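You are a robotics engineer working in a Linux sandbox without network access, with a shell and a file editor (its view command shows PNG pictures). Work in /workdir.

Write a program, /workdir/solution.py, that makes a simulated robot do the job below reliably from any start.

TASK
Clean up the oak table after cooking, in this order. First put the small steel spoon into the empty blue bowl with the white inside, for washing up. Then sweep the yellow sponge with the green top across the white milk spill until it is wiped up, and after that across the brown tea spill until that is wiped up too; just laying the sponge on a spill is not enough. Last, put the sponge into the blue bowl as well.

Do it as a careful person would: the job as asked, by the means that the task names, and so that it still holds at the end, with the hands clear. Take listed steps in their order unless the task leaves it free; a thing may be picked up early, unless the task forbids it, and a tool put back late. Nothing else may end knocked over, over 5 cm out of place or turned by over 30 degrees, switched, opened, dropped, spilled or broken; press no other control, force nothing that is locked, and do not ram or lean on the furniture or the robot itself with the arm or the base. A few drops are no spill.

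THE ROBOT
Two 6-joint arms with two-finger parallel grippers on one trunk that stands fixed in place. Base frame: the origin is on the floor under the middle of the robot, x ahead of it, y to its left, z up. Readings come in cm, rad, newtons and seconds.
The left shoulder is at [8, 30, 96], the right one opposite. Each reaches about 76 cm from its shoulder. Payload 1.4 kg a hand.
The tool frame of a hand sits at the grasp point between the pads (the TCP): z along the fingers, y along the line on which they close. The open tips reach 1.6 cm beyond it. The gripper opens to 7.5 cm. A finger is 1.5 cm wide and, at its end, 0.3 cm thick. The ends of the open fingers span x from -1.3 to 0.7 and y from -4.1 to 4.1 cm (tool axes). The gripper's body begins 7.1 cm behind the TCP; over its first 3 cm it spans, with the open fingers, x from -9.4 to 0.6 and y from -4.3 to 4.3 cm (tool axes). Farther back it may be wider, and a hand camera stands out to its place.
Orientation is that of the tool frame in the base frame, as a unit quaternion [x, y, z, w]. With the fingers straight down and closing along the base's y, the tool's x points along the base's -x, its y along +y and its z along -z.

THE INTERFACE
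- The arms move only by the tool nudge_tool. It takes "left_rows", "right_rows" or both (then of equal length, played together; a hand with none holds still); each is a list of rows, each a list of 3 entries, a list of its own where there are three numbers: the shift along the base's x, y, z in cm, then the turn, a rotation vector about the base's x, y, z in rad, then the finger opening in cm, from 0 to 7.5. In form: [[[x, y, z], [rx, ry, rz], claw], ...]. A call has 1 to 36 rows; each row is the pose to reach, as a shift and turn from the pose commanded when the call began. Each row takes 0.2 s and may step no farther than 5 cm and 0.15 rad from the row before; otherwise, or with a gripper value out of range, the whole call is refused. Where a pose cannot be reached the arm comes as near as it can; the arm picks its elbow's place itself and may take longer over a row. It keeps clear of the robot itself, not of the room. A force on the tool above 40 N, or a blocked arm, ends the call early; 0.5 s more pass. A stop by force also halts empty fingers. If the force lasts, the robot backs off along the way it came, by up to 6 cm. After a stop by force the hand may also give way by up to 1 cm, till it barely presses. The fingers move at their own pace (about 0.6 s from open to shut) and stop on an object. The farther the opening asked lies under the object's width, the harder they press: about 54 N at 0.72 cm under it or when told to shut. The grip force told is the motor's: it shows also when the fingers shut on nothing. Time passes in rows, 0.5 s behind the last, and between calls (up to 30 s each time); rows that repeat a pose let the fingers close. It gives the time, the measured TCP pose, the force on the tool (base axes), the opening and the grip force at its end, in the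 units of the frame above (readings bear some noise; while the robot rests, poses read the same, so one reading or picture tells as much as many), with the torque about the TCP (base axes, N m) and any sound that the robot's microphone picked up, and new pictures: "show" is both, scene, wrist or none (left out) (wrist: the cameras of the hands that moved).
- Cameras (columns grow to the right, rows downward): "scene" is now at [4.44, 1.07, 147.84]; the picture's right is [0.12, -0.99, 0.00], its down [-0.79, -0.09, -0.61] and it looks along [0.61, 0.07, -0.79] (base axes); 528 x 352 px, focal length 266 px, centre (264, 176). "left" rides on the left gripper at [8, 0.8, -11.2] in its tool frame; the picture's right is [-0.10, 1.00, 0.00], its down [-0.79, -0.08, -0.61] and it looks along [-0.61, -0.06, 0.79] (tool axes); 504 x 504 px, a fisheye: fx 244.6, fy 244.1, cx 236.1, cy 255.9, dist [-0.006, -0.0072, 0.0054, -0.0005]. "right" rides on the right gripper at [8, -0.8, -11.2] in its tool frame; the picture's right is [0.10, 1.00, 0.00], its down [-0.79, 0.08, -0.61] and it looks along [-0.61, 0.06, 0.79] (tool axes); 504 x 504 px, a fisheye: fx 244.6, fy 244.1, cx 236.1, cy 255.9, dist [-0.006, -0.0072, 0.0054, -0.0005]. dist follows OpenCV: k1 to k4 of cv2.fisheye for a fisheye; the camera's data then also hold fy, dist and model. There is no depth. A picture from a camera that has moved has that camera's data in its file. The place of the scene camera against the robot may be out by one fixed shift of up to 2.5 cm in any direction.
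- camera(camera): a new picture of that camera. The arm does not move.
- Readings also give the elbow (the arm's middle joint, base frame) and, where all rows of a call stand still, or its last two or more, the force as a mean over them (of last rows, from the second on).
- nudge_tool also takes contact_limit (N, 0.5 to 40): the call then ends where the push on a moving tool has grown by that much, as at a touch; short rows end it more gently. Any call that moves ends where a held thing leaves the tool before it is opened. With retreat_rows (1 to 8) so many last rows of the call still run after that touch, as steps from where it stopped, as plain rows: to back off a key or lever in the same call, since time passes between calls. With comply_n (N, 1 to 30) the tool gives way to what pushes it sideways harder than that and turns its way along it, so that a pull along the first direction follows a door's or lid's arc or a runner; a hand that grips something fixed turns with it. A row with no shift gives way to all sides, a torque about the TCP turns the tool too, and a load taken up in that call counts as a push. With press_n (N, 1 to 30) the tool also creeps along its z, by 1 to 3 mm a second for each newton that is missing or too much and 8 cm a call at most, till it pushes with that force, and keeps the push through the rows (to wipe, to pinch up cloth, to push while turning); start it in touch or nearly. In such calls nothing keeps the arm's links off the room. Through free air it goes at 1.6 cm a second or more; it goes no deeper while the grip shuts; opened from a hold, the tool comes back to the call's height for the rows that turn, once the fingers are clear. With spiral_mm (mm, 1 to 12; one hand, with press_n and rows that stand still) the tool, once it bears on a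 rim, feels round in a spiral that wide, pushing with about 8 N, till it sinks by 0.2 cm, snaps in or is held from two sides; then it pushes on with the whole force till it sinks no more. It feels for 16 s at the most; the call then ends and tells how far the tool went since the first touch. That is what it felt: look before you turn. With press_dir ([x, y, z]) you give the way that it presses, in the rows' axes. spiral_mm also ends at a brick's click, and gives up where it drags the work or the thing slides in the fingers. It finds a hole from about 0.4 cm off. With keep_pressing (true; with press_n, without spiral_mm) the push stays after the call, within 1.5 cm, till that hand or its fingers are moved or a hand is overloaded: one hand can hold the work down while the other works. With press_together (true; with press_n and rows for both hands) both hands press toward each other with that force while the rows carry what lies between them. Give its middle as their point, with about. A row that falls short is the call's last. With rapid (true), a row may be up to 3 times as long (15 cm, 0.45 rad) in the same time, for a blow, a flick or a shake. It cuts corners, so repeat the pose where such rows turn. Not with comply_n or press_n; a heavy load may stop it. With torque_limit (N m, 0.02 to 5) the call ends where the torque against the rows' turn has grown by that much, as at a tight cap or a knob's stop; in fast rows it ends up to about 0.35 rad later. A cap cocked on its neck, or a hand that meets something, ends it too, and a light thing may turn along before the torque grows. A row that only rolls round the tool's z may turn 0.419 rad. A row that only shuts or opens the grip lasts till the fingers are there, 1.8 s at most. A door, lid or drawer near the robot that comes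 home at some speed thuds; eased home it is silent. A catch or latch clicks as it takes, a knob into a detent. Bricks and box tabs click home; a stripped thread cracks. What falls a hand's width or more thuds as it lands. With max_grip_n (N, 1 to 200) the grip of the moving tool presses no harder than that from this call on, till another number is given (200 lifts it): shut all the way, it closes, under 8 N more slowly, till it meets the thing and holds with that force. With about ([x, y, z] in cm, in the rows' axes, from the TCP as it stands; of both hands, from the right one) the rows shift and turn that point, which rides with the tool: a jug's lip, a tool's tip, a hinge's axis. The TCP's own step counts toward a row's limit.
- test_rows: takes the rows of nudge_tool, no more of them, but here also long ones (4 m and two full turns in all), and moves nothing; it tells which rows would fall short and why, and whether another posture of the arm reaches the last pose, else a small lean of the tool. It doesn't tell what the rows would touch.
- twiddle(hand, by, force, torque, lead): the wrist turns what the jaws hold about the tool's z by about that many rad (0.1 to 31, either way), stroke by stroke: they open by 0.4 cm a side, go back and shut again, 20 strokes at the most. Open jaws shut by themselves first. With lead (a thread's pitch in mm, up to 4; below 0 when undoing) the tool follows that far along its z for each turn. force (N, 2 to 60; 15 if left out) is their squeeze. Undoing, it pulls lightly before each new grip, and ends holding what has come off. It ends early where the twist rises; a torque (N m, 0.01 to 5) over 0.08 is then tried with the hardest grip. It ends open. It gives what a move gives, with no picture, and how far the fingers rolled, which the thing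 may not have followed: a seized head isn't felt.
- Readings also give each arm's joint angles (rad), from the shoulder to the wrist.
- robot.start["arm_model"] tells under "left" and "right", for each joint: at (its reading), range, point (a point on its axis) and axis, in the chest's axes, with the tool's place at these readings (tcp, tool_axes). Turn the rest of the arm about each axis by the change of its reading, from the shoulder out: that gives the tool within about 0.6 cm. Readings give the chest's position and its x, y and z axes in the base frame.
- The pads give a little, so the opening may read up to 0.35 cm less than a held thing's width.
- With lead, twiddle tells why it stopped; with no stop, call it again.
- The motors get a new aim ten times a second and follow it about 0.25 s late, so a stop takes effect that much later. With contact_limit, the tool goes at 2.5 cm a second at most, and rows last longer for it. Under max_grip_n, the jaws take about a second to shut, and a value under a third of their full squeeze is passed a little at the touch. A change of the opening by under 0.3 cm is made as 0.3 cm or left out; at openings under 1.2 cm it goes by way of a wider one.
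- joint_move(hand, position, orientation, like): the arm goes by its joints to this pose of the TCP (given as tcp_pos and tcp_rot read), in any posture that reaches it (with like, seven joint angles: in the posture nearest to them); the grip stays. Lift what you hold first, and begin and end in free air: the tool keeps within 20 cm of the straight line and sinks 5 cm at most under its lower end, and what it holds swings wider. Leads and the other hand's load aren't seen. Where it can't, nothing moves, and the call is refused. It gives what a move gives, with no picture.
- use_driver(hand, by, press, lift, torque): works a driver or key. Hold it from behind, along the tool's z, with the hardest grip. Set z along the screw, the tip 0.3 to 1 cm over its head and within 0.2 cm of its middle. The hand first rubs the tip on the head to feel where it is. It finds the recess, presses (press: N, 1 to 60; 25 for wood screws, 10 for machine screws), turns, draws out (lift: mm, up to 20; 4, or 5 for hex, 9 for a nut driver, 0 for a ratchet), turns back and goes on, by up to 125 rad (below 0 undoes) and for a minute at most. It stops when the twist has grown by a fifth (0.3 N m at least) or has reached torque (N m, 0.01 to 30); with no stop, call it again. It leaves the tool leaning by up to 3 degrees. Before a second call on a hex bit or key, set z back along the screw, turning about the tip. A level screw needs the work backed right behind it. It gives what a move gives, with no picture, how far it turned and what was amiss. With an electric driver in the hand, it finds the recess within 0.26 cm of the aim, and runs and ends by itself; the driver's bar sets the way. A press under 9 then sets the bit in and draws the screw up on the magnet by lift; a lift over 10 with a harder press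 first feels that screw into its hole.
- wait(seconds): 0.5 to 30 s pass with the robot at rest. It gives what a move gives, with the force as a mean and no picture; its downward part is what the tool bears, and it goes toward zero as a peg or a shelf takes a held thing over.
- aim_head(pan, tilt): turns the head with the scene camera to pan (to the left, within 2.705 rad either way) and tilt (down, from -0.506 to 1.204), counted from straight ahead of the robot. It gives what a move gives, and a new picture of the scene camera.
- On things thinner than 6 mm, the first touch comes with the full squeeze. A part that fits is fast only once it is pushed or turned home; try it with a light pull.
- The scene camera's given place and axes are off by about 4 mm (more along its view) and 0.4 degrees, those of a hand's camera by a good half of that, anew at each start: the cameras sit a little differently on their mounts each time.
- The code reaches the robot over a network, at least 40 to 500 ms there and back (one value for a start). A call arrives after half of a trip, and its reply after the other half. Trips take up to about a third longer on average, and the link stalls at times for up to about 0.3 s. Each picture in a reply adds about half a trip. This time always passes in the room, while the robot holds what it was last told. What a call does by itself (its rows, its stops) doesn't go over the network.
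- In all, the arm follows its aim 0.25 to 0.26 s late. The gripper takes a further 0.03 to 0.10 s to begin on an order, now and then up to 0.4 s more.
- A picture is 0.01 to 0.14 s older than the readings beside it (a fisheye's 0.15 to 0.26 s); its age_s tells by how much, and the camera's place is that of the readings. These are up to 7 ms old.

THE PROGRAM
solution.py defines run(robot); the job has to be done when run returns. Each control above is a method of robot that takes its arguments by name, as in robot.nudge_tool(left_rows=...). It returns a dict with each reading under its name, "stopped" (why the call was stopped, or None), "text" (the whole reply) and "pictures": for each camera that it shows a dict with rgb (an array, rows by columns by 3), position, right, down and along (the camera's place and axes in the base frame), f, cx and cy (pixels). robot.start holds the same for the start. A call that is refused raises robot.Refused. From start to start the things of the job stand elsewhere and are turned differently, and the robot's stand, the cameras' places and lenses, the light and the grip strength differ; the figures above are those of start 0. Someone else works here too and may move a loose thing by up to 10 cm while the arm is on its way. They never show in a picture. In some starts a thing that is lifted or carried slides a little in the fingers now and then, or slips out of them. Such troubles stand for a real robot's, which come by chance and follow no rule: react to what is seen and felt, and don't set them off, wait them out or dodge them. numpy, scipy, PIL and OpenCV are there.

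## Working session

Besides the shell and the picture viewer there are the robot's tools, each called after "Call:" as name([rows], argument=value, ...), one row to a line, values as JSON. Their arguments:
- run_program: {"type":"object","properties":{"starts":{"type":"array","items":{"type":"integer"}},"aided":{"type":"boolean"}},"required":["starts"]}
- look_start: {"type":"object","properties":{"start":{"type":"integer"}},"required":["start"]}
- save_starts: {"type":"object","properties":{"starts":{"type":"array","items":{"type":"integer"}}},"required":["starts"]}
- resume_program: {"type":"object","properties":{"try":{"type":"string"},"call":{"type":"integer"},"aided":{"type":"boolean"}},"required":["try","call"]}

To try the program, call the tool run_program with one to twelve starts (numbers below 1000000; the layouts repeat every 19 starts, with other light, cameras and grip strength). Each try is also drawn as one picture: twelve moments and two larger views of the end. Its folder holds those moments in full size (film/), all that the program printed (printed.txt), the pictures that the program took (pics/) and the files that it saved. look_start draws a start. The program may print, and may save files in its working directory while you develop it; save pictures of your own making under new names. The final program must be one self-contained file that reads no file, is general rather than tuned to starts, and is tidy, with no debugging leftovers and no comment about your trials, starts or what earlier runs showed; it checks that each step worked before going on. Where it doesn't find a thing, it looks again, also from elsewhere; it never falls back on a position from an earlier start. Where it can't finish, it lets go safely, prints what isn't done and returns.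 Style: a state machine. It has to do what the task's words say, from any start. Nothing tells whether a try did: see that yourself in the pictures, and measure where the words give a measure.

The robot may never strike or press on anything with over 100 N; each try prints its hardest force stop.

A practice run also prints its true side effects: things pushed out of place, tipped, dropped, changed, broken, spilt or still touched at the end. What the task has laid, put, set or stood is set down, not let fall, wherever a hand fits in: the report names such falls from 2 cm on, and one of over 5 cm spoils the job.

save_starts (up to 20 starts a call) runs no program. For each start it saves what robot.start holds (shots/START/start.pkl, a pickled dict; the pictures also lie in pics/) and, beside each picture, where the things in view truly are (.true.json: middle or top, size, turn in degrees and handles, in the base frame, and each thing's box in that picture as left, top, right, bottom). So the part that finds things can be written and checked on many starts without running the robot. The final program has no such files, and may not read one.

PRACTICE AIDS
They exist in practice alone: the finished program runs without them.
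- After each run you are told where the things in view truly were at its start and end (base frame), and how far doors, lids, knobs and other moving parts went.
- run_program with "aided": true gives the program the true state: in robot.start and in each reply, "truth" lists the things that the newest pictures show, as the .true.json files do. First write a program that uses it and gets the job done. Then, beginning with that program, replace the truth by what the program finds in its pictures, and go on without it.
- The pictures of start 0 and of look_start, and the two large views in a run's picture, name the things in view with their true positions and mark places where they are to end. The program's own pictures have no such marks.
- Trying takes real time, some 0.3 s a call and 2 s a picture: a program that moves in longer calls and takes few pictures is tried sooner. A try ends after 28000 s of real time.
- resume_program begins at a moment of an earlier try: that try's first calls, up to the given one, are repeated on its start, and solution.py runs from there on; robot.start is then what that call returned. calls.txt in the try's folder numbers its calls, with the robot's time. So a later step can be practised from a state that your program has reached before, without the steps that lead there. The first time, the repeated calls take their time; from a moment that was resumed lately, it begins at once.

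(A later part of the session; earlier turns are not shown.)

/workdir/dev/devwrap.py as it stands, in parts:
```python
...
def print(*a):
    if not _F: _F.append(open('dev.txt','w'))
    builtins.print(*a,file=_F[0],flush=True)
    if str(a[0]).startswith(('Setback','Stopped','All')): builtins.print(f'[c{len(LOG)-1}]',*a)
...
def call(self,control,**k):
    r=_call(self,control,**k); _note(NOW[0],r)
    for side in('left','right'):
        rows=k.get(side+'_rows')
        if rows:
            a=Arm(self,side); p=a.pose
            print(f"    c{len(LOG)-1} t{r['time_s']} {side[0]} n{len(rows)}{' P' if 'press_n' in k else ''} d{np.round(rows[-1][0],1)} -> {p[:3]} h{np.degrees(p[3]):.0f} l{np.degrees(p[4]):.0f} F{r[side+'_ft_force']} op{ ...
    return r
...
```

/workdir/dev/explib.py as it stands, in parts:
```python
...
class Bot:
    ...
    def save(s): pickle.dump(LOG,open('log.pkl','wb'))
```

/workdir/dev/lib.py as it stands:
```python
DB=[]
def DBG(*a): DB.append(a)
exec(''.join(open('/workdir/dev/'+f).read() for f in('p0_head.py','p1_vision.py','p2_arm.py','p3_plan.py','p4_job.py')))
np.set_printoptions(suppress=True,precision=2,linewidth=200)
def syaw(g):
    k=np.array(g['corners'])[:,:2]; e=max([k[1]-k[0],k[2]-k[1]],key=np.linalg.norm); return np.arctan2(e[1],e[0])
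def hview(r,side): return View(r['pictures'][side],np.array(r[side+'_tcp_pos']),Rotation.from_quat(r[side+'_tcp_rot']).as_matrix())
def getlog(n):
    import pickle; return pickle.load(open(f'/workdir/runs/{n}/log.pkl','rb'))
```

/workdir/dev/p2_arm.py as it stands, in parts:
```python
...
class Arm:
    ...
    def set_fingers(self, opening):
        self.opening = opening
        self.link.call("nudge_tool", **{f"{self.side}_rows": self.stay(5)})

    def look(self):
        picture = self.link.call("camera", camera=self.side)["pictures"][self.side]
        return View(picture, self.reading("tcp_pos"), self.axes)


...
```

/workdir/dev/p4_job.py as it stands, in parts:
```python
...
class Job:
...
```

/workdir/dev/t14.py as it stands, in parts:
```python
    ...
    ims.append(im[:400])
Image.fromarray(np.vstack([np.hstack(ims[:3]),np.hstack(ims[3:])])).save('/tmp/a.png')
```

Call:
run_program(starts=[40,41,42,43,44,47,48,49,50,51,52,53], aided=true)

```text
start 40: the program ran to its end; ended at 322 s after 178 calls; force stops 0; side effects: none; picture: runs/010_start40/film.png
truly, at the start (base frame, cm): steel spice spoon middle [42.7, -1.5, 85.6], turned -88.0 degrees; cereal bowl middle [54.5, -30.2, 88.4], turned 159.0 degrees; sponge middle [44.7, 24.4, 86.6]; wooden tikki presser middle [73.0, -43.5, 90.8], turned -90.0 degrees; long dried red chilli middle [78.9, -21.5, 85.5], turned -90.0 degrees; salt cup middle [70.6, 45.2, 86.8], turned -90.0 degrees; red chilli powder cup middle [74.0, 38.3, 86.8], turned -90.0 degrees
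truly, at the end (base frame, cm): steel spice spoon middle [51.5, -30.4, 89.6], turned -176.0 degrees; cereal bowl middle [54.5, -30.2, 88.4], turned 159.0 degrees; sponge middle [55.6, -30.6, 91.0]
[c9] Setback: the spoon has moved.
[c15] Setback: the spoon no longer lies well for this hold.
[c178] All is done.

start 41: the program ran to its end; ended at 260 s after 145 calls; force stops 0; side effects: none; picture: runs/010_start41/film.png
truly, at the start (base frame, cm): steel spice spoon middle [50.9, -16.4, 85.6], turned -53.0 degrees; cereal bowl middle [51.2, -34.6, 88.4], turned -33.0 degrees; sponge middle [44.0, 5.8, 86.6]; salt cup middle [65.6, 40.2, 86.8], turned -90.0 degrees; red chilli powder cup middle [69.0, 33.3, 86.8], turned -90.0 degrees; round steel masala box middle [71.1, 39.3, 86.7], turned -90.0 degrees; turmeric cup middle [69.8, 46.1, 86.8], turned -90.0 degrees; coriander powder cup middle [75.7, 34.6, 86.8], turned -90.0 degrees; dry mango powder cup middle [75.6, 42.0, 86.8], turned -90.0 degrees; wooden tikki presser middle [68.0, -48.5, 90.8], turned -90.0 degrees; long dried red chilli middle [73.9, -26.5, 85.5], turned -90.0 degrees
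truly, at the end (base frame, cm): steel spice spoon middle [54.0, -35.1, 89.6], turned -12.0 degrees; cereal bowl middle [51.2, -34.6, 88.4], turned -33.0 degrees; sponge middle [51.2, -34.5, 90.3]; salt cup middle [65.6, 40.2, 86.8], turned -90.0 degrees; wooden tikki presser middle [68.0, -48.5, 90.8], turned -90.0 degrees
truly, parts that move: hob's higher key slides from 0 (shut) to 2 (open) mm: -0 at the start, -0 to -0 on the way, -0 at the end
[c145] All is done.

start 42: the program ran to its end; ended at 287 s after 143 calls; force stops 0; side effects: none; picture: runs/010_start42/film.png
truly, at the start (base frame, cm): steel spice spoon middle [38.1, -3.8, 85.6], turned -100.0 degrees; cereal bowl middle [51.9, -22.2, 88.4], turned -80.0 degrees; sponge middle [43.1, 15.6, 86.6]; salt cup middle [65.6, 45.2, 86.8], turned -90.0 degrees; red chilli powder cup middle [69.0, 38.3, 86.8], turned -90.0 degrees; round steel masala box middle [71.1, 44.3, 86.7], turned -90.0 degrees; turmeric cup middle [69.8, 51.1, 86.8], turned -90.0 degrees; coriander powder cup middle [75.7, 39.6, 86.8], turned -90.0 degrees; wooden tikki presser middle [68.0, -43.5, 90.8], turned -90.0 degrees; dry mango powder cup middle [75.6, 47.0, 86.8], turned -90.0 degrees; long dried red chilli middle [73.9, -21.5, 85.5], turned -90.0 degrees
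truly, at the end (base frame, cm): steel spice spoon middle [49.2, -22.6, 89.5], turned -172.0 degrees; cereal bowl middle [51.9, -22.2, 88.4], turned -80.0 degrees; sponge middle [52.5, -22.0, 90.5]; salt cup middle [65.6, 45.2, 86.8], turned -90.0 degrees; wooden tikki presser middle [68.0, -43.5, 90.8], turned -90.0 degrees
[c143] All is done.

start 43: the program ran to its end; ended at 284 s after 155 calls; force stops 0; side effects: cereal bowl was pushed out of place; cereal bowl is still touched; sponge is still touched; picture: runs/010_start43/film.png
truly, at the start (base frame, cm): steel spice spoon middle [44.3, -17.2, 85.6], turned 145.0 degrees; cereal bowl middle [58.0, -35.8, 88.4], turned -55.0 degrees; sponge middle [40.1, 5.9, 86.6]; salt cup middle [65.6, 35.2, 86.8], turned -90.0 degrees; red chilli powder cup middle [69.0, 28.3, 86.8], turned -90.0 degrees; round steel masala box middle [71.1, 34.3, 86.7], turned -90.0 degrees; turmeric cup middle [69.8, 41.1, 86.8], turned -90.0 degrees; long dried red chilli middle [73.9, -31.5, 85.5], turned -90.0 degrees; coriander powder cup middle [75.7, 29.6, 86.8], turned -90.0 degrees; dry mango powder cup middle [75.6, 37.0, 86.8], turned -90.0 degrees; wooden tikki presser middle [68.0, -53.5, 90.8], turned -90.0 degrees
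truly, at the end (base frame, cm): steel spice spoon middle [28.7, -43.9, 106.3], turned 154.0 degrees; cereal bowl middle [30.0, -46.4, 104.4], turned -84.0 degrees; sponge middle [29.9, -47.0, 106.1]; salt cup middle [65.6, 35.2, 86.8], turned -90.0 degrees; wooden tikki presser middle [68.0, -53.5, 90.8], turned -90.0 degrees
[c144] Setback: the sponge slipped out of the right hand.
[c155] Stopped, since neither hand can get at the spoon. Not done: put the spoon into the bowl; put the sponge into the bowl.

start 44: the program ran to its end; ended at 309 s after 160 calls; force stops 0; side effects: none; picture: runs/010_start44/film.png
truly, at the start (base frame, cm): steel spice spoon middle [39.1, -7.1, 85.6], turned -85.0 degrees; cereal bowl middle [55.9, -34.7, 88.4], turned -158.0 degrees; sponge middle [50.7, 5.2, 86.6]; salt cup middle [70.6, 40.2, 86.8], turned -90.0 degrees; red chilli powder cup middle [74.0, 33.3, 86.8], turned -90.0 degrees; wooden tikki presser middle [73.0, -48.5, 90.8], turned -90.0 degrees; round steel masala box middle [76.1, 39.3, 86.7], turned -90.0 degrees; long dried red chilli middle [78.9, -26.5, 85.5], turned -90.0 degrees; turmeric cup middle [74.8, 46.1, 86.8], turned -90.0 degrees; coriander powder cup middle [80.7, 34.6, 86.8], turned -90.0 degrees; dry mango powder cup middle [80.6, 42.0, 86.8], turned -90.0 degrees
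truly, at the end (base frame, cm): steel spice spoon middle [53.2, -34.1, 89.6], turned 170.0 degrees; cereal bowl middle [55.9, -34.7, 88.4], turned -158.0 degrees; sponge middle [56.6, -34.6, 90.6]
[c9] Setback: the spoon has moved.
[c160] All is done.

start 47: the program ran to its end; ended at 276 s after 168 calls; force stops 0; side effects: none; picture: runs/010_start47/film.png
truly, at the start (base frame, cm): steel spice spoon middle [34.1, -3.1, 85.6], turned -117.0 degrees; cereal bowl middle [52.0, -23.8, 88.4], turned 175.0 degrees; sponge middle [31.8, 11.8, 86.6]; red chilli powder cup middle [64.0, 38.3, 86.8], turned -90.0 degrees; salt cup middle [60.6, 45.2, 86.8], turned -90.0 degrees; round steel masala box middle [66.1, 44.3, 86.7], turned -90.0 degrees; coriander powder cup middle [70.7, 39.6, 86.8], turned -90.0 degrees; turmeric cup middle [64.8, 51.1, 86.8], turned -90.0 degrees; wooden tikki presser middle [63.0, -43.5, 90.8], turned -90.0 degrees; dry mango powder cup middle [70.6, 47.0, 86.8], turned -90.0 degrees; long dried red chilli middle [68.9, -21.5, 85.5], turned -90.0 degrees; boiled plump grey arbi middle [74.7, 8.4, 86.7]; boiled round knobbed arbi middle [77.5, 9.2, 88.4]; leaf-shaped steel bowl middle [78.0, 9.8, 87.6], turned -90.0 degrees; boiled oval cream arbi middle [80.3, 13.4, 87.1]; boiled long tapered arbi middle [79.6, 11.0, 86.5]
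truly, at the end (base frame, cm): steel spice spoon middle [49.2, -24.5, 89.6], turned -166.0 degrees; cereal bowl middle [52.0, -23.8, 88.4], turned 175.0 degrees; sponge middle [52.7, -23.7, 90.5]; salt cup middle [60.6, 45.2, 86.8], turned -90.0 degrees; wooden tikki presser middle [63.0, -43.5, 90.8], turned -90.0 degrees; red chilli powder cup middle [64.0, 38.3, 86.8], turned -90.0 degrees; turmeric cup middle [64.8, 51.1, 86.8], turned -90.0 degrees; round steel masala box middle [66.1, 44.3, 86.7], turned -90.0 degrees
[c82] Setback: the left hand was stopped: stopped in row 1 (left hand): the held thing left the tool; the commanded pose is now the measured one.
[c112] Setback: the left hand was stopped: stopped in row 3 (left hand): the held thing left the tool; the commanded pose is now the measured one.
[c168] All is done.

start 48: the program ran to its end; ended at 264 s after 140 calls; force stops 0; side effects: none; picture: runs/010_start48/film.png
truly, at the start (base frame, cm): steel spice spoon middle [34.8, -5.5, 85.6], turned 153.0 degrees; cereal bowl middle [47.7, -29.1, 88.4], turned -7.0 degrees; sponge middle [37.8, 17.4, 86.6]; red chilli powder cup middle [64.0, 38.3, 86.8], turned -90.0 degrees; salt cup middle [60.6, 45.2, 86.8], turned -90.0 degrees; round steel masala box middle [66.1, 44.3, 86.7], turned -90.0 degrees; coriander powder cup middle [70.7, 39.6, 86.8], turned -90.0 degrees; turmeric cup middle [64.8, 51.1, 86.8], turned -90.0 degrees; dry mango powder cup middle [70.6, 47.0, 86.8], turned -90.0 degrees; wooden tikki presser middle [63.0, -43.5, 90.8], turned -90.0 degrees; long dried red chilli middle [68.9, -21.5, 85.5], turned -90.0 degrees; boiled round knobbed arbi middle [77.5, 9.2, 88.4]; leaf-shaped steel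 bowl middle [78.0, 9.8, 87.6], turned -90.0 degrees; boiled oval cream arbi middle [80.3, 13.4, 87.1]; boiled long tapered arbi middle [79.6, 11.0, 86.5]
truly, at the end (base frame, cm): steel spice spoon middle [45.0, -29.1, 89.5], turned -179.0 degrees; cereal bowl middle [47.7, -29.1, 88.4], turned -7.0 degrees; sponge middle [48.3, -29.1, 90.5]; salt cup middle [60.6, 45.2, 86.8], turned -90.0 degrees; wooden tikki presser middle [63.0, -43.5, 90.8], turned -90.0 degrees; red chilli powder cup middle [64.0, 38.3, 86.8], turned -90.0 degrees; turmeric cup middle [64.8, 51.1, 86.8], turned -90.0 degrees; round steel masala box middle [66.1, 44.3, 86.7], turned -90.0 degrees
truly, parts that move: hob's higher key slides from 0 (shut) to 2 (open) mm: -0 at the start, -0 to -0 on the way, -0 at the end
[c140] All is done.

start 49: the program ran to its end; ended at 288 s after 146 calls; force stops 0; side effects: none; picture: runs/010_start49/film.png
truly, at the start (base frame, cm): steel spice spoon middle [42.1, 4.5, 85.5], turned 180.0 degrees; cereal bowl middle [51.4, -23.5, 88.4], turned -18.0 degrees; sponge middle [51.4, 16.9, 86.6]; red chilli powder cup middle [74.0, 48.3, 86.8], turned -90.0 degrees; salt cup middle [70.6, 55.2, 86.8], turned -90.0 degrees; wooden tikki presser middle [73.0, -33.5, 90.8], turned -90.0 degrees; round steel masala box middle [76.1, 54.3, 86.7], turned -90.0 degrees
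truly, at the end (base frame, cm): steel spice spoon middle [48.5, -24.2, 89.6], turned -172.0 degrees; cereal bowl middle [51.4, -23.5, 88.4], turned -18.0 degrees; sponge middle [52.1, -23.4, 90.5]
[c146] All is done.

start 50: the program ran to its end; ended at 261 s after 142 calls; force stops 0; side effects: none; picture: runs/010_start50/film.png
truly, at the start (base frame, cm): steel spice spoon middle [40.0, -13.1, 85.6], turned 153.0 degrees; cereal bowl middle [48.2, -33.6, 88.4], turned -63.0 degrees; sponge middle [39.6, 3.4, 86.6]; salt cup middle [60.6, 35.2, 86.8], turned -90.0 degrees; red chilli powder cup middle [64.0, 28.3, 86.8], turned -90.0 degrees; round steel masala box middle [66.1, 34.3, 86.7], turned -90.0 degrees; turmeric cup middle [64.8, 41.1, 86.8], turned -90.0 degrees; coriander powder cup middle [70.7, 29.6, 86.8], turned -90.0 degrees; dry mango powder cup middle [70.6, 37.0, 86.8], turned -90.0 degrees; long dried red chilli middle [68.9, -31.5, 85.5], turned -90.0 degrees; wooden tikki presser middle [63.0, -53.5, 90.8], turned -90.0 degrees; hob's higher key middle [75.0, 52.5, 90.8], slid to -0.0 (shut 0.0, open 0.2); hob's lower key middle [75.0, 57.5, 90.8], slid to -0.0 (shut 0.0, open 0.2)
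truly, at the end (base frame, cm): steel spice spoon middle [44.9, -33.1, 89.7], turned 176.0 degrees; cereal bowl middle [48.2, -33.6, 88.4], turned -63.0 degrees; sponge middle [48.9, -33.8, 90.5]; wooden tikki presser middle [63.0, -53.5, 90.8], turned -90.0 degrees; salt cup middle [60.6, 35.2, 86.8], turned -90.0 degrees; turmeric cup middle [64.8, 41.1, 86.8], turned -90.0 degrees; red chilli powder cup middle [64.0, 28.3, 86.8], turned -90.0 degrees; round steel masala box middle [66.1, 34.3, 86.7], turned -90.0 degrees
truly, parts that move: hob's higher key slides from 0 (shut) to 2 (open) mm: -0 at the start, -0 to -0 on the way, -0 at the end; hob's lower key slides from 0 (shut) to 2 (open) mm: -0 at the start, -0 to -0 on the way, -0 at the end
[c142] All is done.

start 51: the program ran to its end; ended at 321 s after 127 calls; force stops 0; side effects: spice spoon on the floor; spice spoon was dropped, not set down; sponge was laid on the spill, not wiped over it; picture: runs/010_start51/film.png
truly, at the start (base frame, cm): steel spice spoon middle [34.5, -15.1, 85.6], turned -100.0 degrees; cereal bowl middle [52.2, -23.3, 88.4], turned 54.0 degrees; sponge middle [41.6, 13.4, 86.6]; salt cup middle [65.6, 45.2, 86.8], turned -90.0 degrees; red chilli powder cup middle [69.0, 38.3, 86.8], turned -90.0 degrees; round steel masala box middle [71.1, 44.3, 86.7], turned -90.0 degrees; turmeric cup middle [69.8, 51.1, 86.8], turned -90.0 degrees; coriander powder cup middle [75.7, 39.6, 86.8], turned -90.0 degrees; dry mango powder cup middle [75.6, 47.0, 86.8], turned -90.0 degrees; wooden tikki presser middle [68.0, -43.5, 90.8], turned -90.0 degrees; long dried red chilli middle [73.9, -21.5, 85.5], turned -90.0 degrees
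truly, at the end (base frame, cm): steel spice spoon middle [19.4, -17.7, 0.6], turned -143.0 degrees; cereal bowl middle [52.2, -23.3, 88.4], turned 54.0 degrees; sponge middle [41.6, 13.4, 86.6]; salt cup middle [65.6, 45.2, 86.8], turned -90.0 degrees; wooden tikki presser middle [68.0, -43.5, 90.8], turned -90.0 degrees; red chilli powder cup middle [69.0, 38.3, 86.8], turned -90.0 degrees
[c12] Setback: the right hand missed the spoon.
[c22] Setback: the camera does not see the place.
[c30] Setback: the camera does not see the place.
[c38] Setback: the camera does not see the place.
[c46] Setback: the camera does not see the place.
[c54] Setback: the camera does not see the place.
[c62] Setback: the camera does not see the place.
[c70] Setback: the camera does not see the place.
[c78] Setback: the camera does not see the place.
[c86] Setback: the camera does not see the place.
[c94] Setback: the camera does not see the place.
[c102] Setback: the camera does not see the place.
[c110] Setback: the camera does not see the place.
[c118] Setback: the camera does not see the place.
[c126] Setback: the camera does not see the place.
[c127] Stopped, since there were too many setbacks. Not done: put the spoon into the bowl; wipe up the milk; wipe up the tea; put the sponge into the bowl.

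start 52: the program ran to its end; ended at 256 s after 135 calls; force stops 0; side effects: none; picture: runs/010_start52/film.png
truly, at the start (base frame, cm): steel spice spoon middle [38.2, -5.5, 85.6], turned -146.0 degrees; cereal bowl middle [51.7, -32.5, 88.4], turned 101.0 degrees; sponge middle [39.6, 17.0, 86.6]; salt cup middle [60.6, 40.2, 86.8], turned -90.0 degrees; red chilli powder cup middle [64.0, 33.3, 86.8], turned -90.0 degrees; round steel masala box middle [66.1, 39.3, 86.7], turned -90.0 degrees; turmeric cup middle [64.8, 46.1, 86.8], turned -90.0 degrees; coriander powder cup middle [70.7, 34.6, 86.8], turned -90.0 degrees; dry mango powder cup middle [70.6, 42.0, 86.8], turned -90.0 degrees; wooden tikki presser middle [63.0, -48.5, 90.8], turned -90.0 degrees; long dried red chilli middle [68.9, -26.5, 85.5], turned -90.0 degrees; boiled plump grey arbi middle [74.7, 3.4, 86.7]; hob's higher key middle [75.0, 57.5, 90.8], slid to -0.0 (shut 0.0, open 0.2)
truly, at the end (base frame, cm): steel spice spoon middle [48.5, -32.2, 89.7], turned 179.0 degrees; cereal bowl middle [51.7, -32.5, 88.4], turned 101.0 degrees; sponge middle [52.4, -32.7, 90.5]; salt cup middle [60.6, 40.2, 86.8], turned -90.0 degrees; wooden tikki presser middle [63.0, -48.5, 90.8], turned -90.0 degrees; turmeric cup middle [64.8, 46.1, 86.8], turned -90.0 degrees; red chilli powder cup middle [64.0, 33.3, 86.8], turned -90.0 degrees; round steel masala box middle [66.1, 39.3, 86.7], turned -90.0 degrees
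truly, parts that move: hob's higher key slides from 0 (shut) to 2 (open) mm: -0 at the start, -0 to -0 on the way, -0 at the end
[c9] Setback: the right hand does not see the spoon as it was.
[c55] Setback: the left hand was stopped: stopped in row 24 (left hand): the held thing left the tool; the commanded pose is now the measured one.
[c56] Setback: the left hand was stopped: stopped in row 3 (left hand): the held thing left the tool; the commanded pose is now the measured one.
[c135] All is done.

start 53: the program ran to its end; ended at 238 s after 91 calls; force stops 0; side effects: sponge was laid on the spill, not wiped over it; picture: runs/010_start53/film.png
truly, at the start (base frame, cm): steel spice spoon middle [34.2, -5.9, 85.6], turned -81.0 degrees; cereal bowl middle [59.9, -25.7, 88.4], turned 93.0 degrees; sponge middle [45.7, 21.2, 86.6]; salt cup middle [65.6, 40.2, 86.8], turned -90.0 degrees; red chilli powder cup middle [69.0, 33.3, 86.8], turned -90.0 degrees; round steel masala box middle [71.1, 39.3, 86.7], turned -90.0 degrees; wooden tikki presser middle [68.0, -48.5, 90.8], turned -90.0 degrees; long dried red chilli middle [73.9, -26.5, 85.5], turned -90.0 degrees; turmeric cup middle [69.8, 46.1, 86.8], turned -90.0 degrees; coriander powder cup middle [75.7, 34.6, 86.8], turned -90.0 degrees; dry mango powder cup middle [75.6, 42.0, 86.8], turned -90.0 degrees
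truly, at the end (base frame, cm): steel spice spoon middle [34.2, -5.9, 85.6], turned -81.0 degrees; cereal bowl middle [59.9, -25.7, 88.4], turned 93.0 degrees; sponge middle [45.7, 21.2, 86.6]; salt cup middle [65.6, 40.2, 86.8], turned -90.0 degrees; wooden tikki presser middle [68.0, -48.5, 90.8], turned -90.0 degrees; turmeric cup middle [69.8, 46.1, 86.8], turned -90.0 degrees
[c10] Setback: the spoon has moved.
[c21] Setback: the spoon has moved.
[c32] Setback: the spoon has moved.
[c43] Setback: the spoon has moved.
[c54] Setback: the spoon has moved.
[c65] Setback: the spoon has moved.
[c76] Setback: the spoon has moved.
[c87] Setback: the spoon has moved.
[c91] Stopped, since there were too many attempts to put the spoon into the bowl. Not done: put the spoon into the bowl; wipe up the milk; wipe up the tea; put the sponge into the bowl.
```

```bash
cd /workdir/dev; sed -n 1,45p ../runs/010_start51/dev.txt | cut -c1-190; echo; sed -n 1,32p ../runs/010_start53/dev.txt | cut -c1-190; grep -n -A40 'STATE over_bowl' ../runs/010_start43/dev.txt | tail -42 | cut -c1-190
```

```text
STATE survey call 0 None
    c1 t2.8 l n11 d[-11.6  14.7  14.5] -> [ 28.09  44.94 102.51] h29 l16 F[1.3, 0.2, -2.1] op7.5 g0.0  
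    c2 t5.6 r n11 d[ -2.6 -15.   14.6] -> [ 27.99 -45.   102.78] h-29 l16 F[0.3, 0.3, -1.6] op7.5 g0.1  
  # bowl score 1.0
  # dark area 0.0
  # spoon score 0.85
  # milk score 1.0 0.25
  # tea score 0.74 0.27
  seen bowl [ 51.59 -24.69] 1   err [-0.61 -1.39] z88.4
  seen sponge [41.03 11.87] 140   err [-0.57 -1.53] z86.6
  seen spoon [ 34.18 -16.44] 256   err [-0.32 -1.34] z85.6
  spills {'milk': array([56.65, 16.4 ]), 'tea': array([61.09,  0.48])} left {'milk': array([], dtype=float64), 'tea': array([], dtype=float64)} drift [0. 0.]
  hold spoon right turn 3.1 lean 25 True
STATE pick call 3 spoon
    c4 t14.9 r n22 d[ 5.6 26.3 -9.5] -> [ 33.82 -18.76  93.91] h76 l26 F[0.4, 0.3, 2.4] op7.5 g0.0  
  # spoon score 0.88
  look c5 spoon [ 34.01 -16.21] 259 moved 0.3 tilt [ 2.1 -3.1] rise -1.4 misfit 0.7 err [-0.49 -1.11] z85.6
    c6 t16.9 r n2 d[-0.3  0.3 -1.5] -> [ 33.51 -18.53  92.29] h78 l25 F[-1.9, -1.4, 1.3] op7.5 g0.0  
    c7 t17.9 r n2 d[ 0.1  0.1 -1.5] -> [ 33.47 -18.39  90.85] h79 l25 F[0.4, -0.6, 1.4] op7.5 g0.0  
    c8 t18.9 r n2 d[ 0.1 -0.1 -1.5] -> [ 33.56 -18.4   89.32] h79 l25 F[1.6, 0.2, 2.8] op7.5 g0.0  
  # spoon score 0.88
  look c9 spoon [ 34.04 -16.51] 259 moved 0.3 tilt [ 0.7 -3.3] rise -0.9 misfit 0.5 err [-0.46 -1.41] z85.6
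    c10 t20.8 r n2 d[ 0.  -0.4 -1.5] -> [ 33.58 -18.8   87.79] h79 l25 F[-0.2, 0.1, 2.8] op4.5 g0.0  
    c11 t23.0 r n8 P d[0 0 0] -> [ 33.65 -18.8   86.39] h79 l25 F[-1.0, -0.5, 4.4] op4.49 g0.1  
    c12 t24.9 r n5 d[0 0 0] -> [ 32.93 -18.62  86.57] h78 l25 F[-2.4, -0.3, 7.5] op0.11 g58.1  
Setback: the right hand missed the spoon.
STATE recover call 12 spoon
    c13 t26.9 r n5 d[0 0 0] -> [ 34.46 -18.6   86.72] h79 l26 F[-1.6, -0.3, 4.9] op4.48 g0.1  ['heard']
    c14 t28.9 r n7 d[0. 0. 6.] -> [ 33.33 -18.93  91.17] h79 l24 F[-0.2, 0.6, -3.0] op4.49 g0.0  
STATE survey call 14 spoon
    c15 t34.1 r n23 d[ -5.3 -26.1  11.8] -> [ 28.17 -44.68 103.38] h-28 l18 F[-3.7, 4.1, -3.7] op4.49 g0.0  
  # bowl score 1.0
  # dark area 0.0
  # spoon score 0.37
  # dark area 0.0
  # spoon score 0.36
  # dark area 0.75
  # spoon score 0.37
  # dark area 0.12
  # spoon score 0.36
  # dark area 0.31
  # spoon score 0.35
    c21 t52.1 l n12 d[  9.9 -30.    4.3] -> [ 37.76  15.05 107.3 ] h-26 l21 F[-3.2, 3.2, -4.0] op7.5 g0.0  
Setback: the camera does not see the place.
STATE recover call 22 spoon

STATE survey call 0 None
    c1 t3.0 l n11 d[-11.8  15.   14.5] -> [ 28.03  44.95 102.52] h29 l16 F[0.6, -0.7, -0.8] op7.5 g0.0  
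    c2 t6.1 r n11 d[-11.8 -14.7  14.8] -> [ 28.25 -44.9  102.75] h-28 l17 F[2.9, -1.2, 1.4] op7.5 g0.1  
  # bowl score 1.0
  # dark area 0.0
  # spoon score 0.86
  # milk score 1.0 0.25
  # tea score 0.7 0.17
  seen bowl [ 58.22 -26.71] -0   err [-1.68 -1.01] z88.4
  seen sponge [44.94 20.05] 93   err [-0.76 -1.15] z86.6
  seen spoon [33.38 -7.07] 279   err [-0.82 -1.17] z85.6
  spills {'milk': array([55.93, 11.54]), 'tea': array([60.65, -4.62])} left {'milk': array([], dtype=float64), 'tea': array([], dtype=float64)} drift [0. 0.]
  hold spoon right turn 3.1 lean 40 True
STATE pick call 3 spoon
    c4 t17.5 r n26 d[ 5.5 35.6 -9.4] -> [33.79 -9.59 93.8 ] h-261 l40 F[0.8, 0.7, 2.2] op7.5 g0.1  
  # spoon score 0.73
  look c5 spoon [34.46 -1.79] 281 moved 5.4 tilt [0. 0.] rise 0.0 misfit 0.0 err [0.26 4.11] z85.6
    c6 t20.6 r n4 d[ 1.1  5.5 -0.5] -> [34.33 -4.1  93.07] h-259 l41 F[-2.8, -2.4, -0.5] op7.5 g0.0  
  # spoon score 0.69
  look c7 spoon [34.1  -1.78] 279 moved 0.4 tilt [0. 0.] rise 0.0 misfit 0.0 err [-0.1   4.12] z85.6
    c8 t23.3 r n2 d[ 0.1  0.  -1.9] -> [34.81 -3.83 91.48] h-261 l40 F[0.1, -1.0, 0.4] op7.5 g0.2  
    c9 t24.9 r n3 d[-0.4 -0.2 -2.2] -> [34.5  -4.05 89.45] h-261 l40 F[0.0, -0.3, 1.3] op7.5 g0.0  
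  # spoon score 0.6
  look c10 spoon [34.82 -6.78] 102 moved 5.1 tilt [0. 0.] rise 0.0 misfit 0.0 err [ 0.62 -0.88] z85.6
Setback: the spoon has moved.
STATE recover call 10 spoon
    c11 t28.1 r n5 d[0 0 0] -> [34.48 -4.06 89.43] h-261 l41 F[-0.2, -0.1, 1.6] op7.5 g0.1  
    c12 t30.5 r n7 d[0. 0. 6.] -> [34.24 -4.21 94.42] h-261 l40 F[-0.2, -0.9, -1.8] op7.5 g0.1  
STATE survey call 12 spoon
    c13 t36.7 r n26 d[ -6.2 -40.8   8.6] -> [ 28.03 -44.68 103.22] h-28 l17 F[3.0, -1.2, 0.5] op7.5 g0.1  
  # bowl score 1.0
  # dark area 0.0
58-  look c33 sponge [39.93  7.  ] 115 moved 0.4 tilt [-0.6 -6.2] rise 0.4 misfit 0.5 err [-0.17  1.1 ] z86.6
59-    c34 t55.2 l n2 d[ 0.3  0.2 -0. ] -> [39.45  7.7  90.9 ] h-64 l30 F[0.3, 0.0, 1.6] op7.51 g0.1  
60-    c35 t56.2 l n2 d[ 0.1  0.1 -1.6] -> [39.62  7.78 89.3 ] h-64 l30 F[-3.6, 0.1, 0.7] op7.51 g0.1  
61-    c36 t57.3 l n2 d[-0.1  0.  -1.5] -> [39.77  7.92 87.94] h-64 l30 F[-1.2, -1.1, 1.7] op7.51 g0.0  
62-    c37 t59.5 l n8 P d[0 0 0] -> [39.78  7.92 86.5 ] h-64 l30 F[-0.4, 0.3, 5.4] op7.51 g0.2  
63-    c38 t60.5 l n2 d[0.  0.  1.3] -> [39.75  8.03 86.54] h-64 l30 F[-1.1, -0.8, -2.4] op7.51 g0.0  
64-    c39 t61.5 l n2 d[0.  0.  0.8] -> [39.39  8.18 86.81] h-64 l29 F[-0.1, -0.1, -2.5] op7.51 g0.1  
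65-    c40 t62.5 l n2 d[0.  0.  0.5] -> [39.44  8.09 87.41] h-64 l29 F[0.6, 0.2, -2.8] op7.51 g0.0  
66-    c41 t64.4 l n5 d[0 0 0] -> [39.59  8.04 87.63] h-64 l30 F[1.0, 0.1, -0.9] op4.29 g5.4  
67-    c42 t65.6 l n3 d[0.  0.  3.2] -> [39.41  8.09 90.43] h-65 l29 F[1.5, -0.3, -2.2] op4.29 g5.0  
68-STATE wipe call 42 milk
--
179:STATE over_bowl call 131 sponge
180-    c132 t241.9 r n10 d[  0.9 -16.8   8.9] -> [ 57.06 -35.16 100.43] h19 l31 F[-4.2, 0.5, -1.6] op4.29 g5.3  
181-    c133 t242.9 r n2 d[-0.2 -0.4 -1.4] -> [ 56.89 -35.42  99.37] h20 l30 F[0.2, 0.7, 2.6] op4.29 g5.5  
182-  # bowl score 0.82
183-  look c134 bowl [ 58.17 -35.62] -13 moved 0.6 tilt [-1.2 -4. ] rise 0.8 misfit 0.7 err [0.17 0.18] z88.4
184-STATE stow call 134 sponge
185-    c135 t244.3 r n2 d[ 0.4 -0.5 -1. ] -> [ 57.12 -35.97  97.78] h20 l29 F[-1.6, 0.6, -0.1] op4.29 g4.5  
186-    c136 t245.3 r n2 d[ 0.2  0.1 -1.9] -> [ 57.61 -36.11  95.51] h20 l30 F[9.6, -1.7, 3.1] op4.29 g5.2  
187-    c137 t246.3 r n2 d[-0.3  0.2 -1.6] -> [ 57.66 -36.18  94.52] h20 l31 F[8.0, -1.6, 5.7] op4.29 g5.6  
188-  # bowl check 0.01 0.03
189-    c139 t247.7 r n2 d[-0.3  0.3 -1.4] -> [ 57.75 -35.99  94.06] h20 l32 F[4.8, -1.6, 5.7] op4.29 g6.7  
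190-    c140 t248.9 r n3 d[-0.4  0.1 -2.3] -> [ 57.9 -35.9  93.5] h20 l32 F[-2.5, 0.3, 6.8] op4.33 g7.1  
191-    c141 t249.9 r n2 d[-0.6 -0.  -1.7] -> [ 58.06 -35.91  92.97] h20 l33 F[-1.1, -0.7, 9.2] op4.33 g8.2  
192-    c142 t250.9 r n2 d[-0.7 -0.  -1.2] -> [ 58.01 -35.92  92.59] h20 l32 F[-3.5, 0.7, 8.9] op4.37 g8.4  
193-    c143 t252.4 r n3 d[-0.7  0.  -2.2] -> [ 58.18 -36.14  91.6 ] h20 l32 F[-7.3, 0.8, 12.0] op4.37 g9.2  
194-    c144 t253.4 r n2 d[-0.8  0.2 -1.2] -> [ 56.73 -36.22  87.2 ] h20 l27 F[-1.6, -0.8, 2.1] op4.22 g0.1  
195-Setback: the sponge slipped out of the right hand.
196-STATE recover call 144 sponge
197-    c145 t259.8 r n5 d[0 0 0] -> [ 56.08 -35.71  86.82] h20 l25 F[2.0, -0.4, 6.3] op5.7 g0.0  
198-    c146 t261.8 r n7 d[0. 0. 6.] -> [ 52.52 -35.41  88.2 ] h20 l16 F[-3.4, -0.3, -5.3] op5.7 g0.1  
199-STATE survey call 146 sponge
200-    c147 t265.1 r n13 d[-24.5  -9.6  14.8] -> [ 28.6  -44.73 103.22] h-28 l16 F[-0.8, 1.4, -7.8] op5.74 g0.1  
201-  # spoon score 0.42
202-  # spoon score 0.42
203-  # spoon score 0.58
204-    c153 t280.4 l n12 d[  9.9 -29.9   3.4] -> [ 37.74  15.39 107.2 ] h-25 l20 F[-3.6, 1.8, -3.6] op7.51 g0.1  
205-  # bowl score 0.42
206-    c155 t284.0 l n12 d[-9.7 29.6 -4.2] -> [ 28.03  44.82 102.62] h29 l16 F[0.2, -0.9, -1.8] op7.51 g0.2  
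207-STATE recover call 155 spoon
208-Stopped, since neither hand can get at the spoon. Not done: put the spoon into the bowl; put the sponge into the bowl.
```

View /workdir/runs/010_start51/film.png

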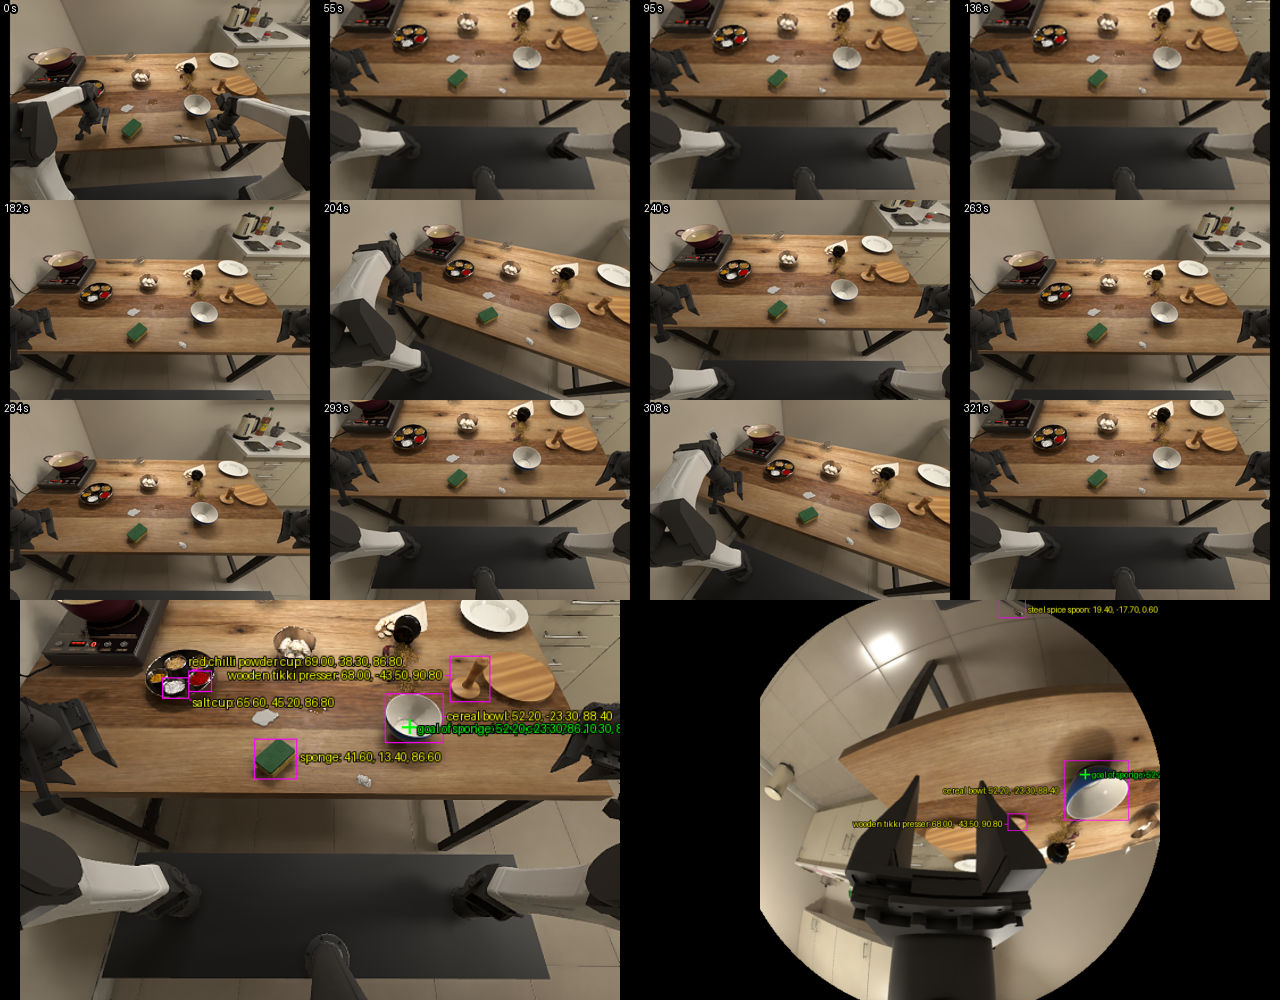

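```bash
cd /workdir/dev; for d in ../runs/0{08,09,10}_*; do echo $d $(grep -E ' n5 d\[0 0 0\].* g[3-9][0-9]' $d/dev.txt | head -2| sed 's/.*->//' ); done
python3 - <<'E'
from lib import *
L=getlog('010_start51'); print(L[13][1]['text']); print(L[12][1]['text'][:300])
for t in L[9][1]['truth']:
    if 'spoon' in t['name']: print(t)
E
cat > mkexp.sh <<'E'
#!/bin/bash
# build an experiment: parts + dev wrapper + the given file (which redefines _run)
cd /workdir/dev; cat p0_head.py p1_vision.py p2_arm.py p3_plan.py p4_job.py devwrap.py $1 > ../solution.py
E
chmod +x mkexp.sh
cat > x1.py <<'E'
def _run(robot):
    j=Job(robot); a=j.arms[1]; a.opening=4.5
    a.look(); a.set_fingers(0.0); a.look(); j.link.call('camera',camera='scene'); a.set_fingers(4.5); a.look()
E
./mkexp.sh x1.py
```

```text
../runs/008_start1 [45.22 -6.75 86.9 ] h-43 l20 F[0.4, 0.9, 3.4] op1.2 g51.6
../runs/009_start0 [46.47 3.18 86.54] h11 l21 F[-0.2, -0.7, 1.4] op1.22 g54.0
../runs/009_start17 [ 64. -10.06 87.36] h-1 l47 F[-1.5, -1.0, 1.2] op1.21 g56.3 [51.31 -9.8 87. ] h2 l21 F[-1.9, -1.1, 3.2] op1.21 g55.8
../runs/009_start7 [ 30.61 -25.85 86.54] h-80 l20 F[-0.9, 1.6, 5.9] op1.22 g50.8
../runs/010_start40 [ 47.87 -11.58 86.77] h90 l10 F[5.2, 2.4, 3.4] op1.22 g59.2 [ 48.56 -13.13 86.51] h61 l31 F[0.8, 1.0, 3.7] op1.2 g59.2
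../runs/010_start41 [ 51.97 -17.68 87.02] h-51 l25 F[4.9, 2.1, 3.4] op1.2 g60.2
../runs/010_start42 [37.17 -5.98 87.06] h80 l26 F[-2.6, -0.7, 4.6] op1.23 g53.2
../runs/010_start43 [ 41.33 -16.35 86.33] h-38 l36 F[-0.3, -0.2, 4.2] op1.26 g57.2
../runs/010_start44 [40.38 -2.02 86.4 ] h-264 l36 F[0.3, -0.3, 3.4] op1.16 g58.2
../runs/010_start47 [33.36 -5.96 86.92] h60 l26 F[1.6, 1.1, 4.8] op1.22 g49.9
../runs/010_start48 [31.85 -4.27 86.94] h-26 l25 F[-0.2, -1.4, 4.7] op1.23 g49.7
../runs/010_start49 [38.9 3.38 86.73] h0 l26 F[0.0, -0.4, 3.6] op1.22 g56.6
../runs/010_start50 [ 37.08 -11.56 86.7 ] h-30 l26 F[0.9, -0.1, 5.6] op1.22 g55.8
../runs/010_start51 [ 32.93 -18.62 86.57] h78 l25 F[-2.4, -0.3, 7.5] op0.11 g58.1
../runs/010_start52 [35.05 2.2 87. ] h32 l25 F[1.8, 1.3, 6.0] op1.21 g59.0
../runs/010_start53
time_s: 26.9
left_tcp_pos: [28.09, 45.0, 102.64]
left_tcp_rot: [-0.247, 0.958, 0.036, 0.141]
left_ft_force: [2.1, 0.4, -0.7]
left_mean force: [1.36, -0.21, -0.64]
left_ft_torque: [0.02, -0.01, 0.01]
left_opening: 7.5
left_finger_force: 0.1
left_joint angles: [-0.597, -0.105, 0.0, 1.728, 1.227, 1.545, -0.089]
left_elbow: [5.4, 29.61, 122.29]
right_tcp_pos: [34.46, -18.6, 86.72]
right_tcp_rot: [-0.62, 0.751, 0.131, 0.185]
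right_ft_force: [-1.6, -0.3, 4.9]
right_mean force: [-1.34, -0.73, 5.5]
right_ft_torque: [-0.05, 0.11, -0.02]
right_opening: 4.48
right_finger_force: 0.1
right_joint angles: [0.291, 0.082, 0.0, 2.206, 0.6, 1.187, -1.038]
right_elbow: [10.01, -28.79, 122.3]
right joints allow a turn about the tool's z of: [3.316, -0.873]
chest position: [-0.01, 0.01, 95.99]
chest axes: [[1.0, 0.0, 0.0], [0.0, 1.0, 0.0], [0.0, 0.0, 1.0]]
head pan, tilt: [0.002, 0.949]
heard: thud
time_s: 24.9
left_tcp_pos: [28.09, 44.99, 102.63]
left_tcp_rot: [-0.247, 0.958, 0.036, 0.14]
left_ft_force: [0.8, 0.7, -0.2]
left_mean force: [1.23, 0.03, -0.88]
left_ft_torque: [0.01, -0.04, 0.06]
left_opening: 7.5
left_finger_force: 0.1
left_joint angles: [-0.597, -0.105, 0.0, 1.728, 1.227, 1.545,
{'name': 'steel spice spoon', 'centre': [34.5, -15.1, 85.6], 'size': [14.0, 3.3, 1.3], 'yaw': -100.0, 'tilt': 0, 'foot_top_z': [85.0, 86.3], 'handles': [[34.1, -17.5, 85.7]]}
```

Call:
resume_program(try="010_start51", call=11, aided=true)

```text
start 51: the program ran to its end; ended at 28 s after 6 calls; force stops 0; side effects: sponge was laid on the spill, not wiped over it; picture: runs/011_start51/film.png
truly, at the start (base frame, cm): steel spice spoon middle [34.5, -15.1, 85.6], turned -100.0 degrees; cereal bowl middle [52.2, -23.3, 88.4], turned 54.0 degrees; sponge middle [41.6, 13.4, 86.6]; salt cup middle [65.6, 45.2, 86.8], turned -90.0 degrees; red chilli powder cup middle [69.0, 38.3, 86.8], turned -90.0 degrees; round steel masala box middle [71.1, 44.3, 86.7], turned -90.0 degrees; turmeric cup middle [69.8, 51.1, 86.8], turned -90.0 degrees; coriander powder cup middle [75.7, 39.6, 86.8], turned -90.0 degrees; dry mango powder cup middle [75.6, 47.0, 86.8], turned -90.0 degrees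; wooden tikki presser middle [68.0, -43.5, 90.8], turned -90.0 degrees; long dried red chilli middle [73.9, -21.5, 85.5], turned -90.0 degrees
truly, at the end (base frame, cm): steel spice spoon middle [-4.2, -23.2, 5.3], turned -30.0 degrees; cereal bowl middle [52.2, -23.3, 88.4], turned 54.0 degrees; sponge middle [41.6, 13.4, 86.6]; salt cup middle [65.6, 45.2, 86.8], turned -90.0 degrees; long dried red chilli middle [73.9, -21.5, 85.5], turned -90.0 degrees; red chilli powder cup middle [69.0, 38.3, 86.8], turned -90.0 degrees; wooden tikki presser middle [68.0, -43.5, 90.8], turned -90.0 degrees
```

```bash
cd /workdir/dev; cat ../runs/011_start51/dev.txt; cat > pics.py <<'E'
# montage of hand pictures of a run: pics.py run call call ...
from lib import *; import sys
from PIL import Image
ims=[]
for a in sys.argv[1:]:
    if '_' in a: L=getlog(a); continue
    r=L[int(a)][1]
    for k,p in r['pictures'].items():
        im=np.zeros((400,504,3),np.uint8); q=p['rgb'][:400,:504] if k!='scene' else p['rgb'][:,12:516]; im[:len(q)]=q
        cv2.putText(im,f'{a} {k}',(2,14),0,0.5,(255,255,0)); ims.append(im)
        print(a,[(t['name'],t['centre'],t.get('yaw'),t.get('tilt')) for t in r.get('truth') or [] if t['name'] in('steel spice spoon','sponge','cereal bowl')])
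n=3 if len(ims)!=4 else 2
while len(ims)%n and len(ims)>n: ims.append(ims[0]*0)
Image.fromarray(np.vstack([np.hstack(ims[k:k+n]) for k in range(0,len(ims),n)])).save('/tmp/a.png')
E
python3 pics.py 011_start51 1 3 6 010_start53 5 7 10
```

```text
    c2 t25.0 r n5 d[0 0 0] -> [ 32.32 -18.62  86.59] h79 l25 F[-1.9, 0.4, 8.9] op0.1 g58.1  
    c5 t27.6 r n5 d[0 0 0] -> [ 30.77 -18.43  86.83] h78 l25 F[-1.5, 0.3, 3.6] op4.46 g0.0  ['heard']
1 [('steel spice spoon', [34.5, -15.1, 85.6], -100.0, 0), ('cereal bowl', [52.2, -23.3, 88.4], 54.0, 0), ('sponge', [41.6, 13.4, 86.6], None, None)]
3 [('steel spice spoon', [32.7, -14.5, 86.6], -92.0, 89), ('cereal bowl', [52.2, -23.3, 88.4], 54.0, 0), ('sponge', [41.6, 13.4, 86.6], None, None)]
6 [('steel spice spoon', [-4.2, -23.2, 5.3], -30.0, 177), ('cereal bowl', [52.2, -23.3, 88.4], 54.0, 0), ('sponge', [41.6, 13.4, 86.6], None, None)]
5 [('steel spice spoon', [34.2, -5.9, 85.6], -81.0, 0), ('cereal bowl', [59.9, -25.7, 88.4], 93.0, 0), ('sponge', [45.7, 21.2, 86.6], None, None)]
7 [('steel spice spoon', [34.2, -5.9, 85.6], -81.0, 0), ('cereal bowl', [59.9, -25.7, 88.4], 93.0, 0), ('sponge', [45.7, 21.2, 86.6], None, None)]
10 [('steel spice spoon', [34.2, -5.9, 85.6], -81.0, 0), ('cereal bowl', [59.9, -25.7, 88.4], 93.0, 0), ('sponge', [45.7, 21.2, 86.6], None, None)]
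```

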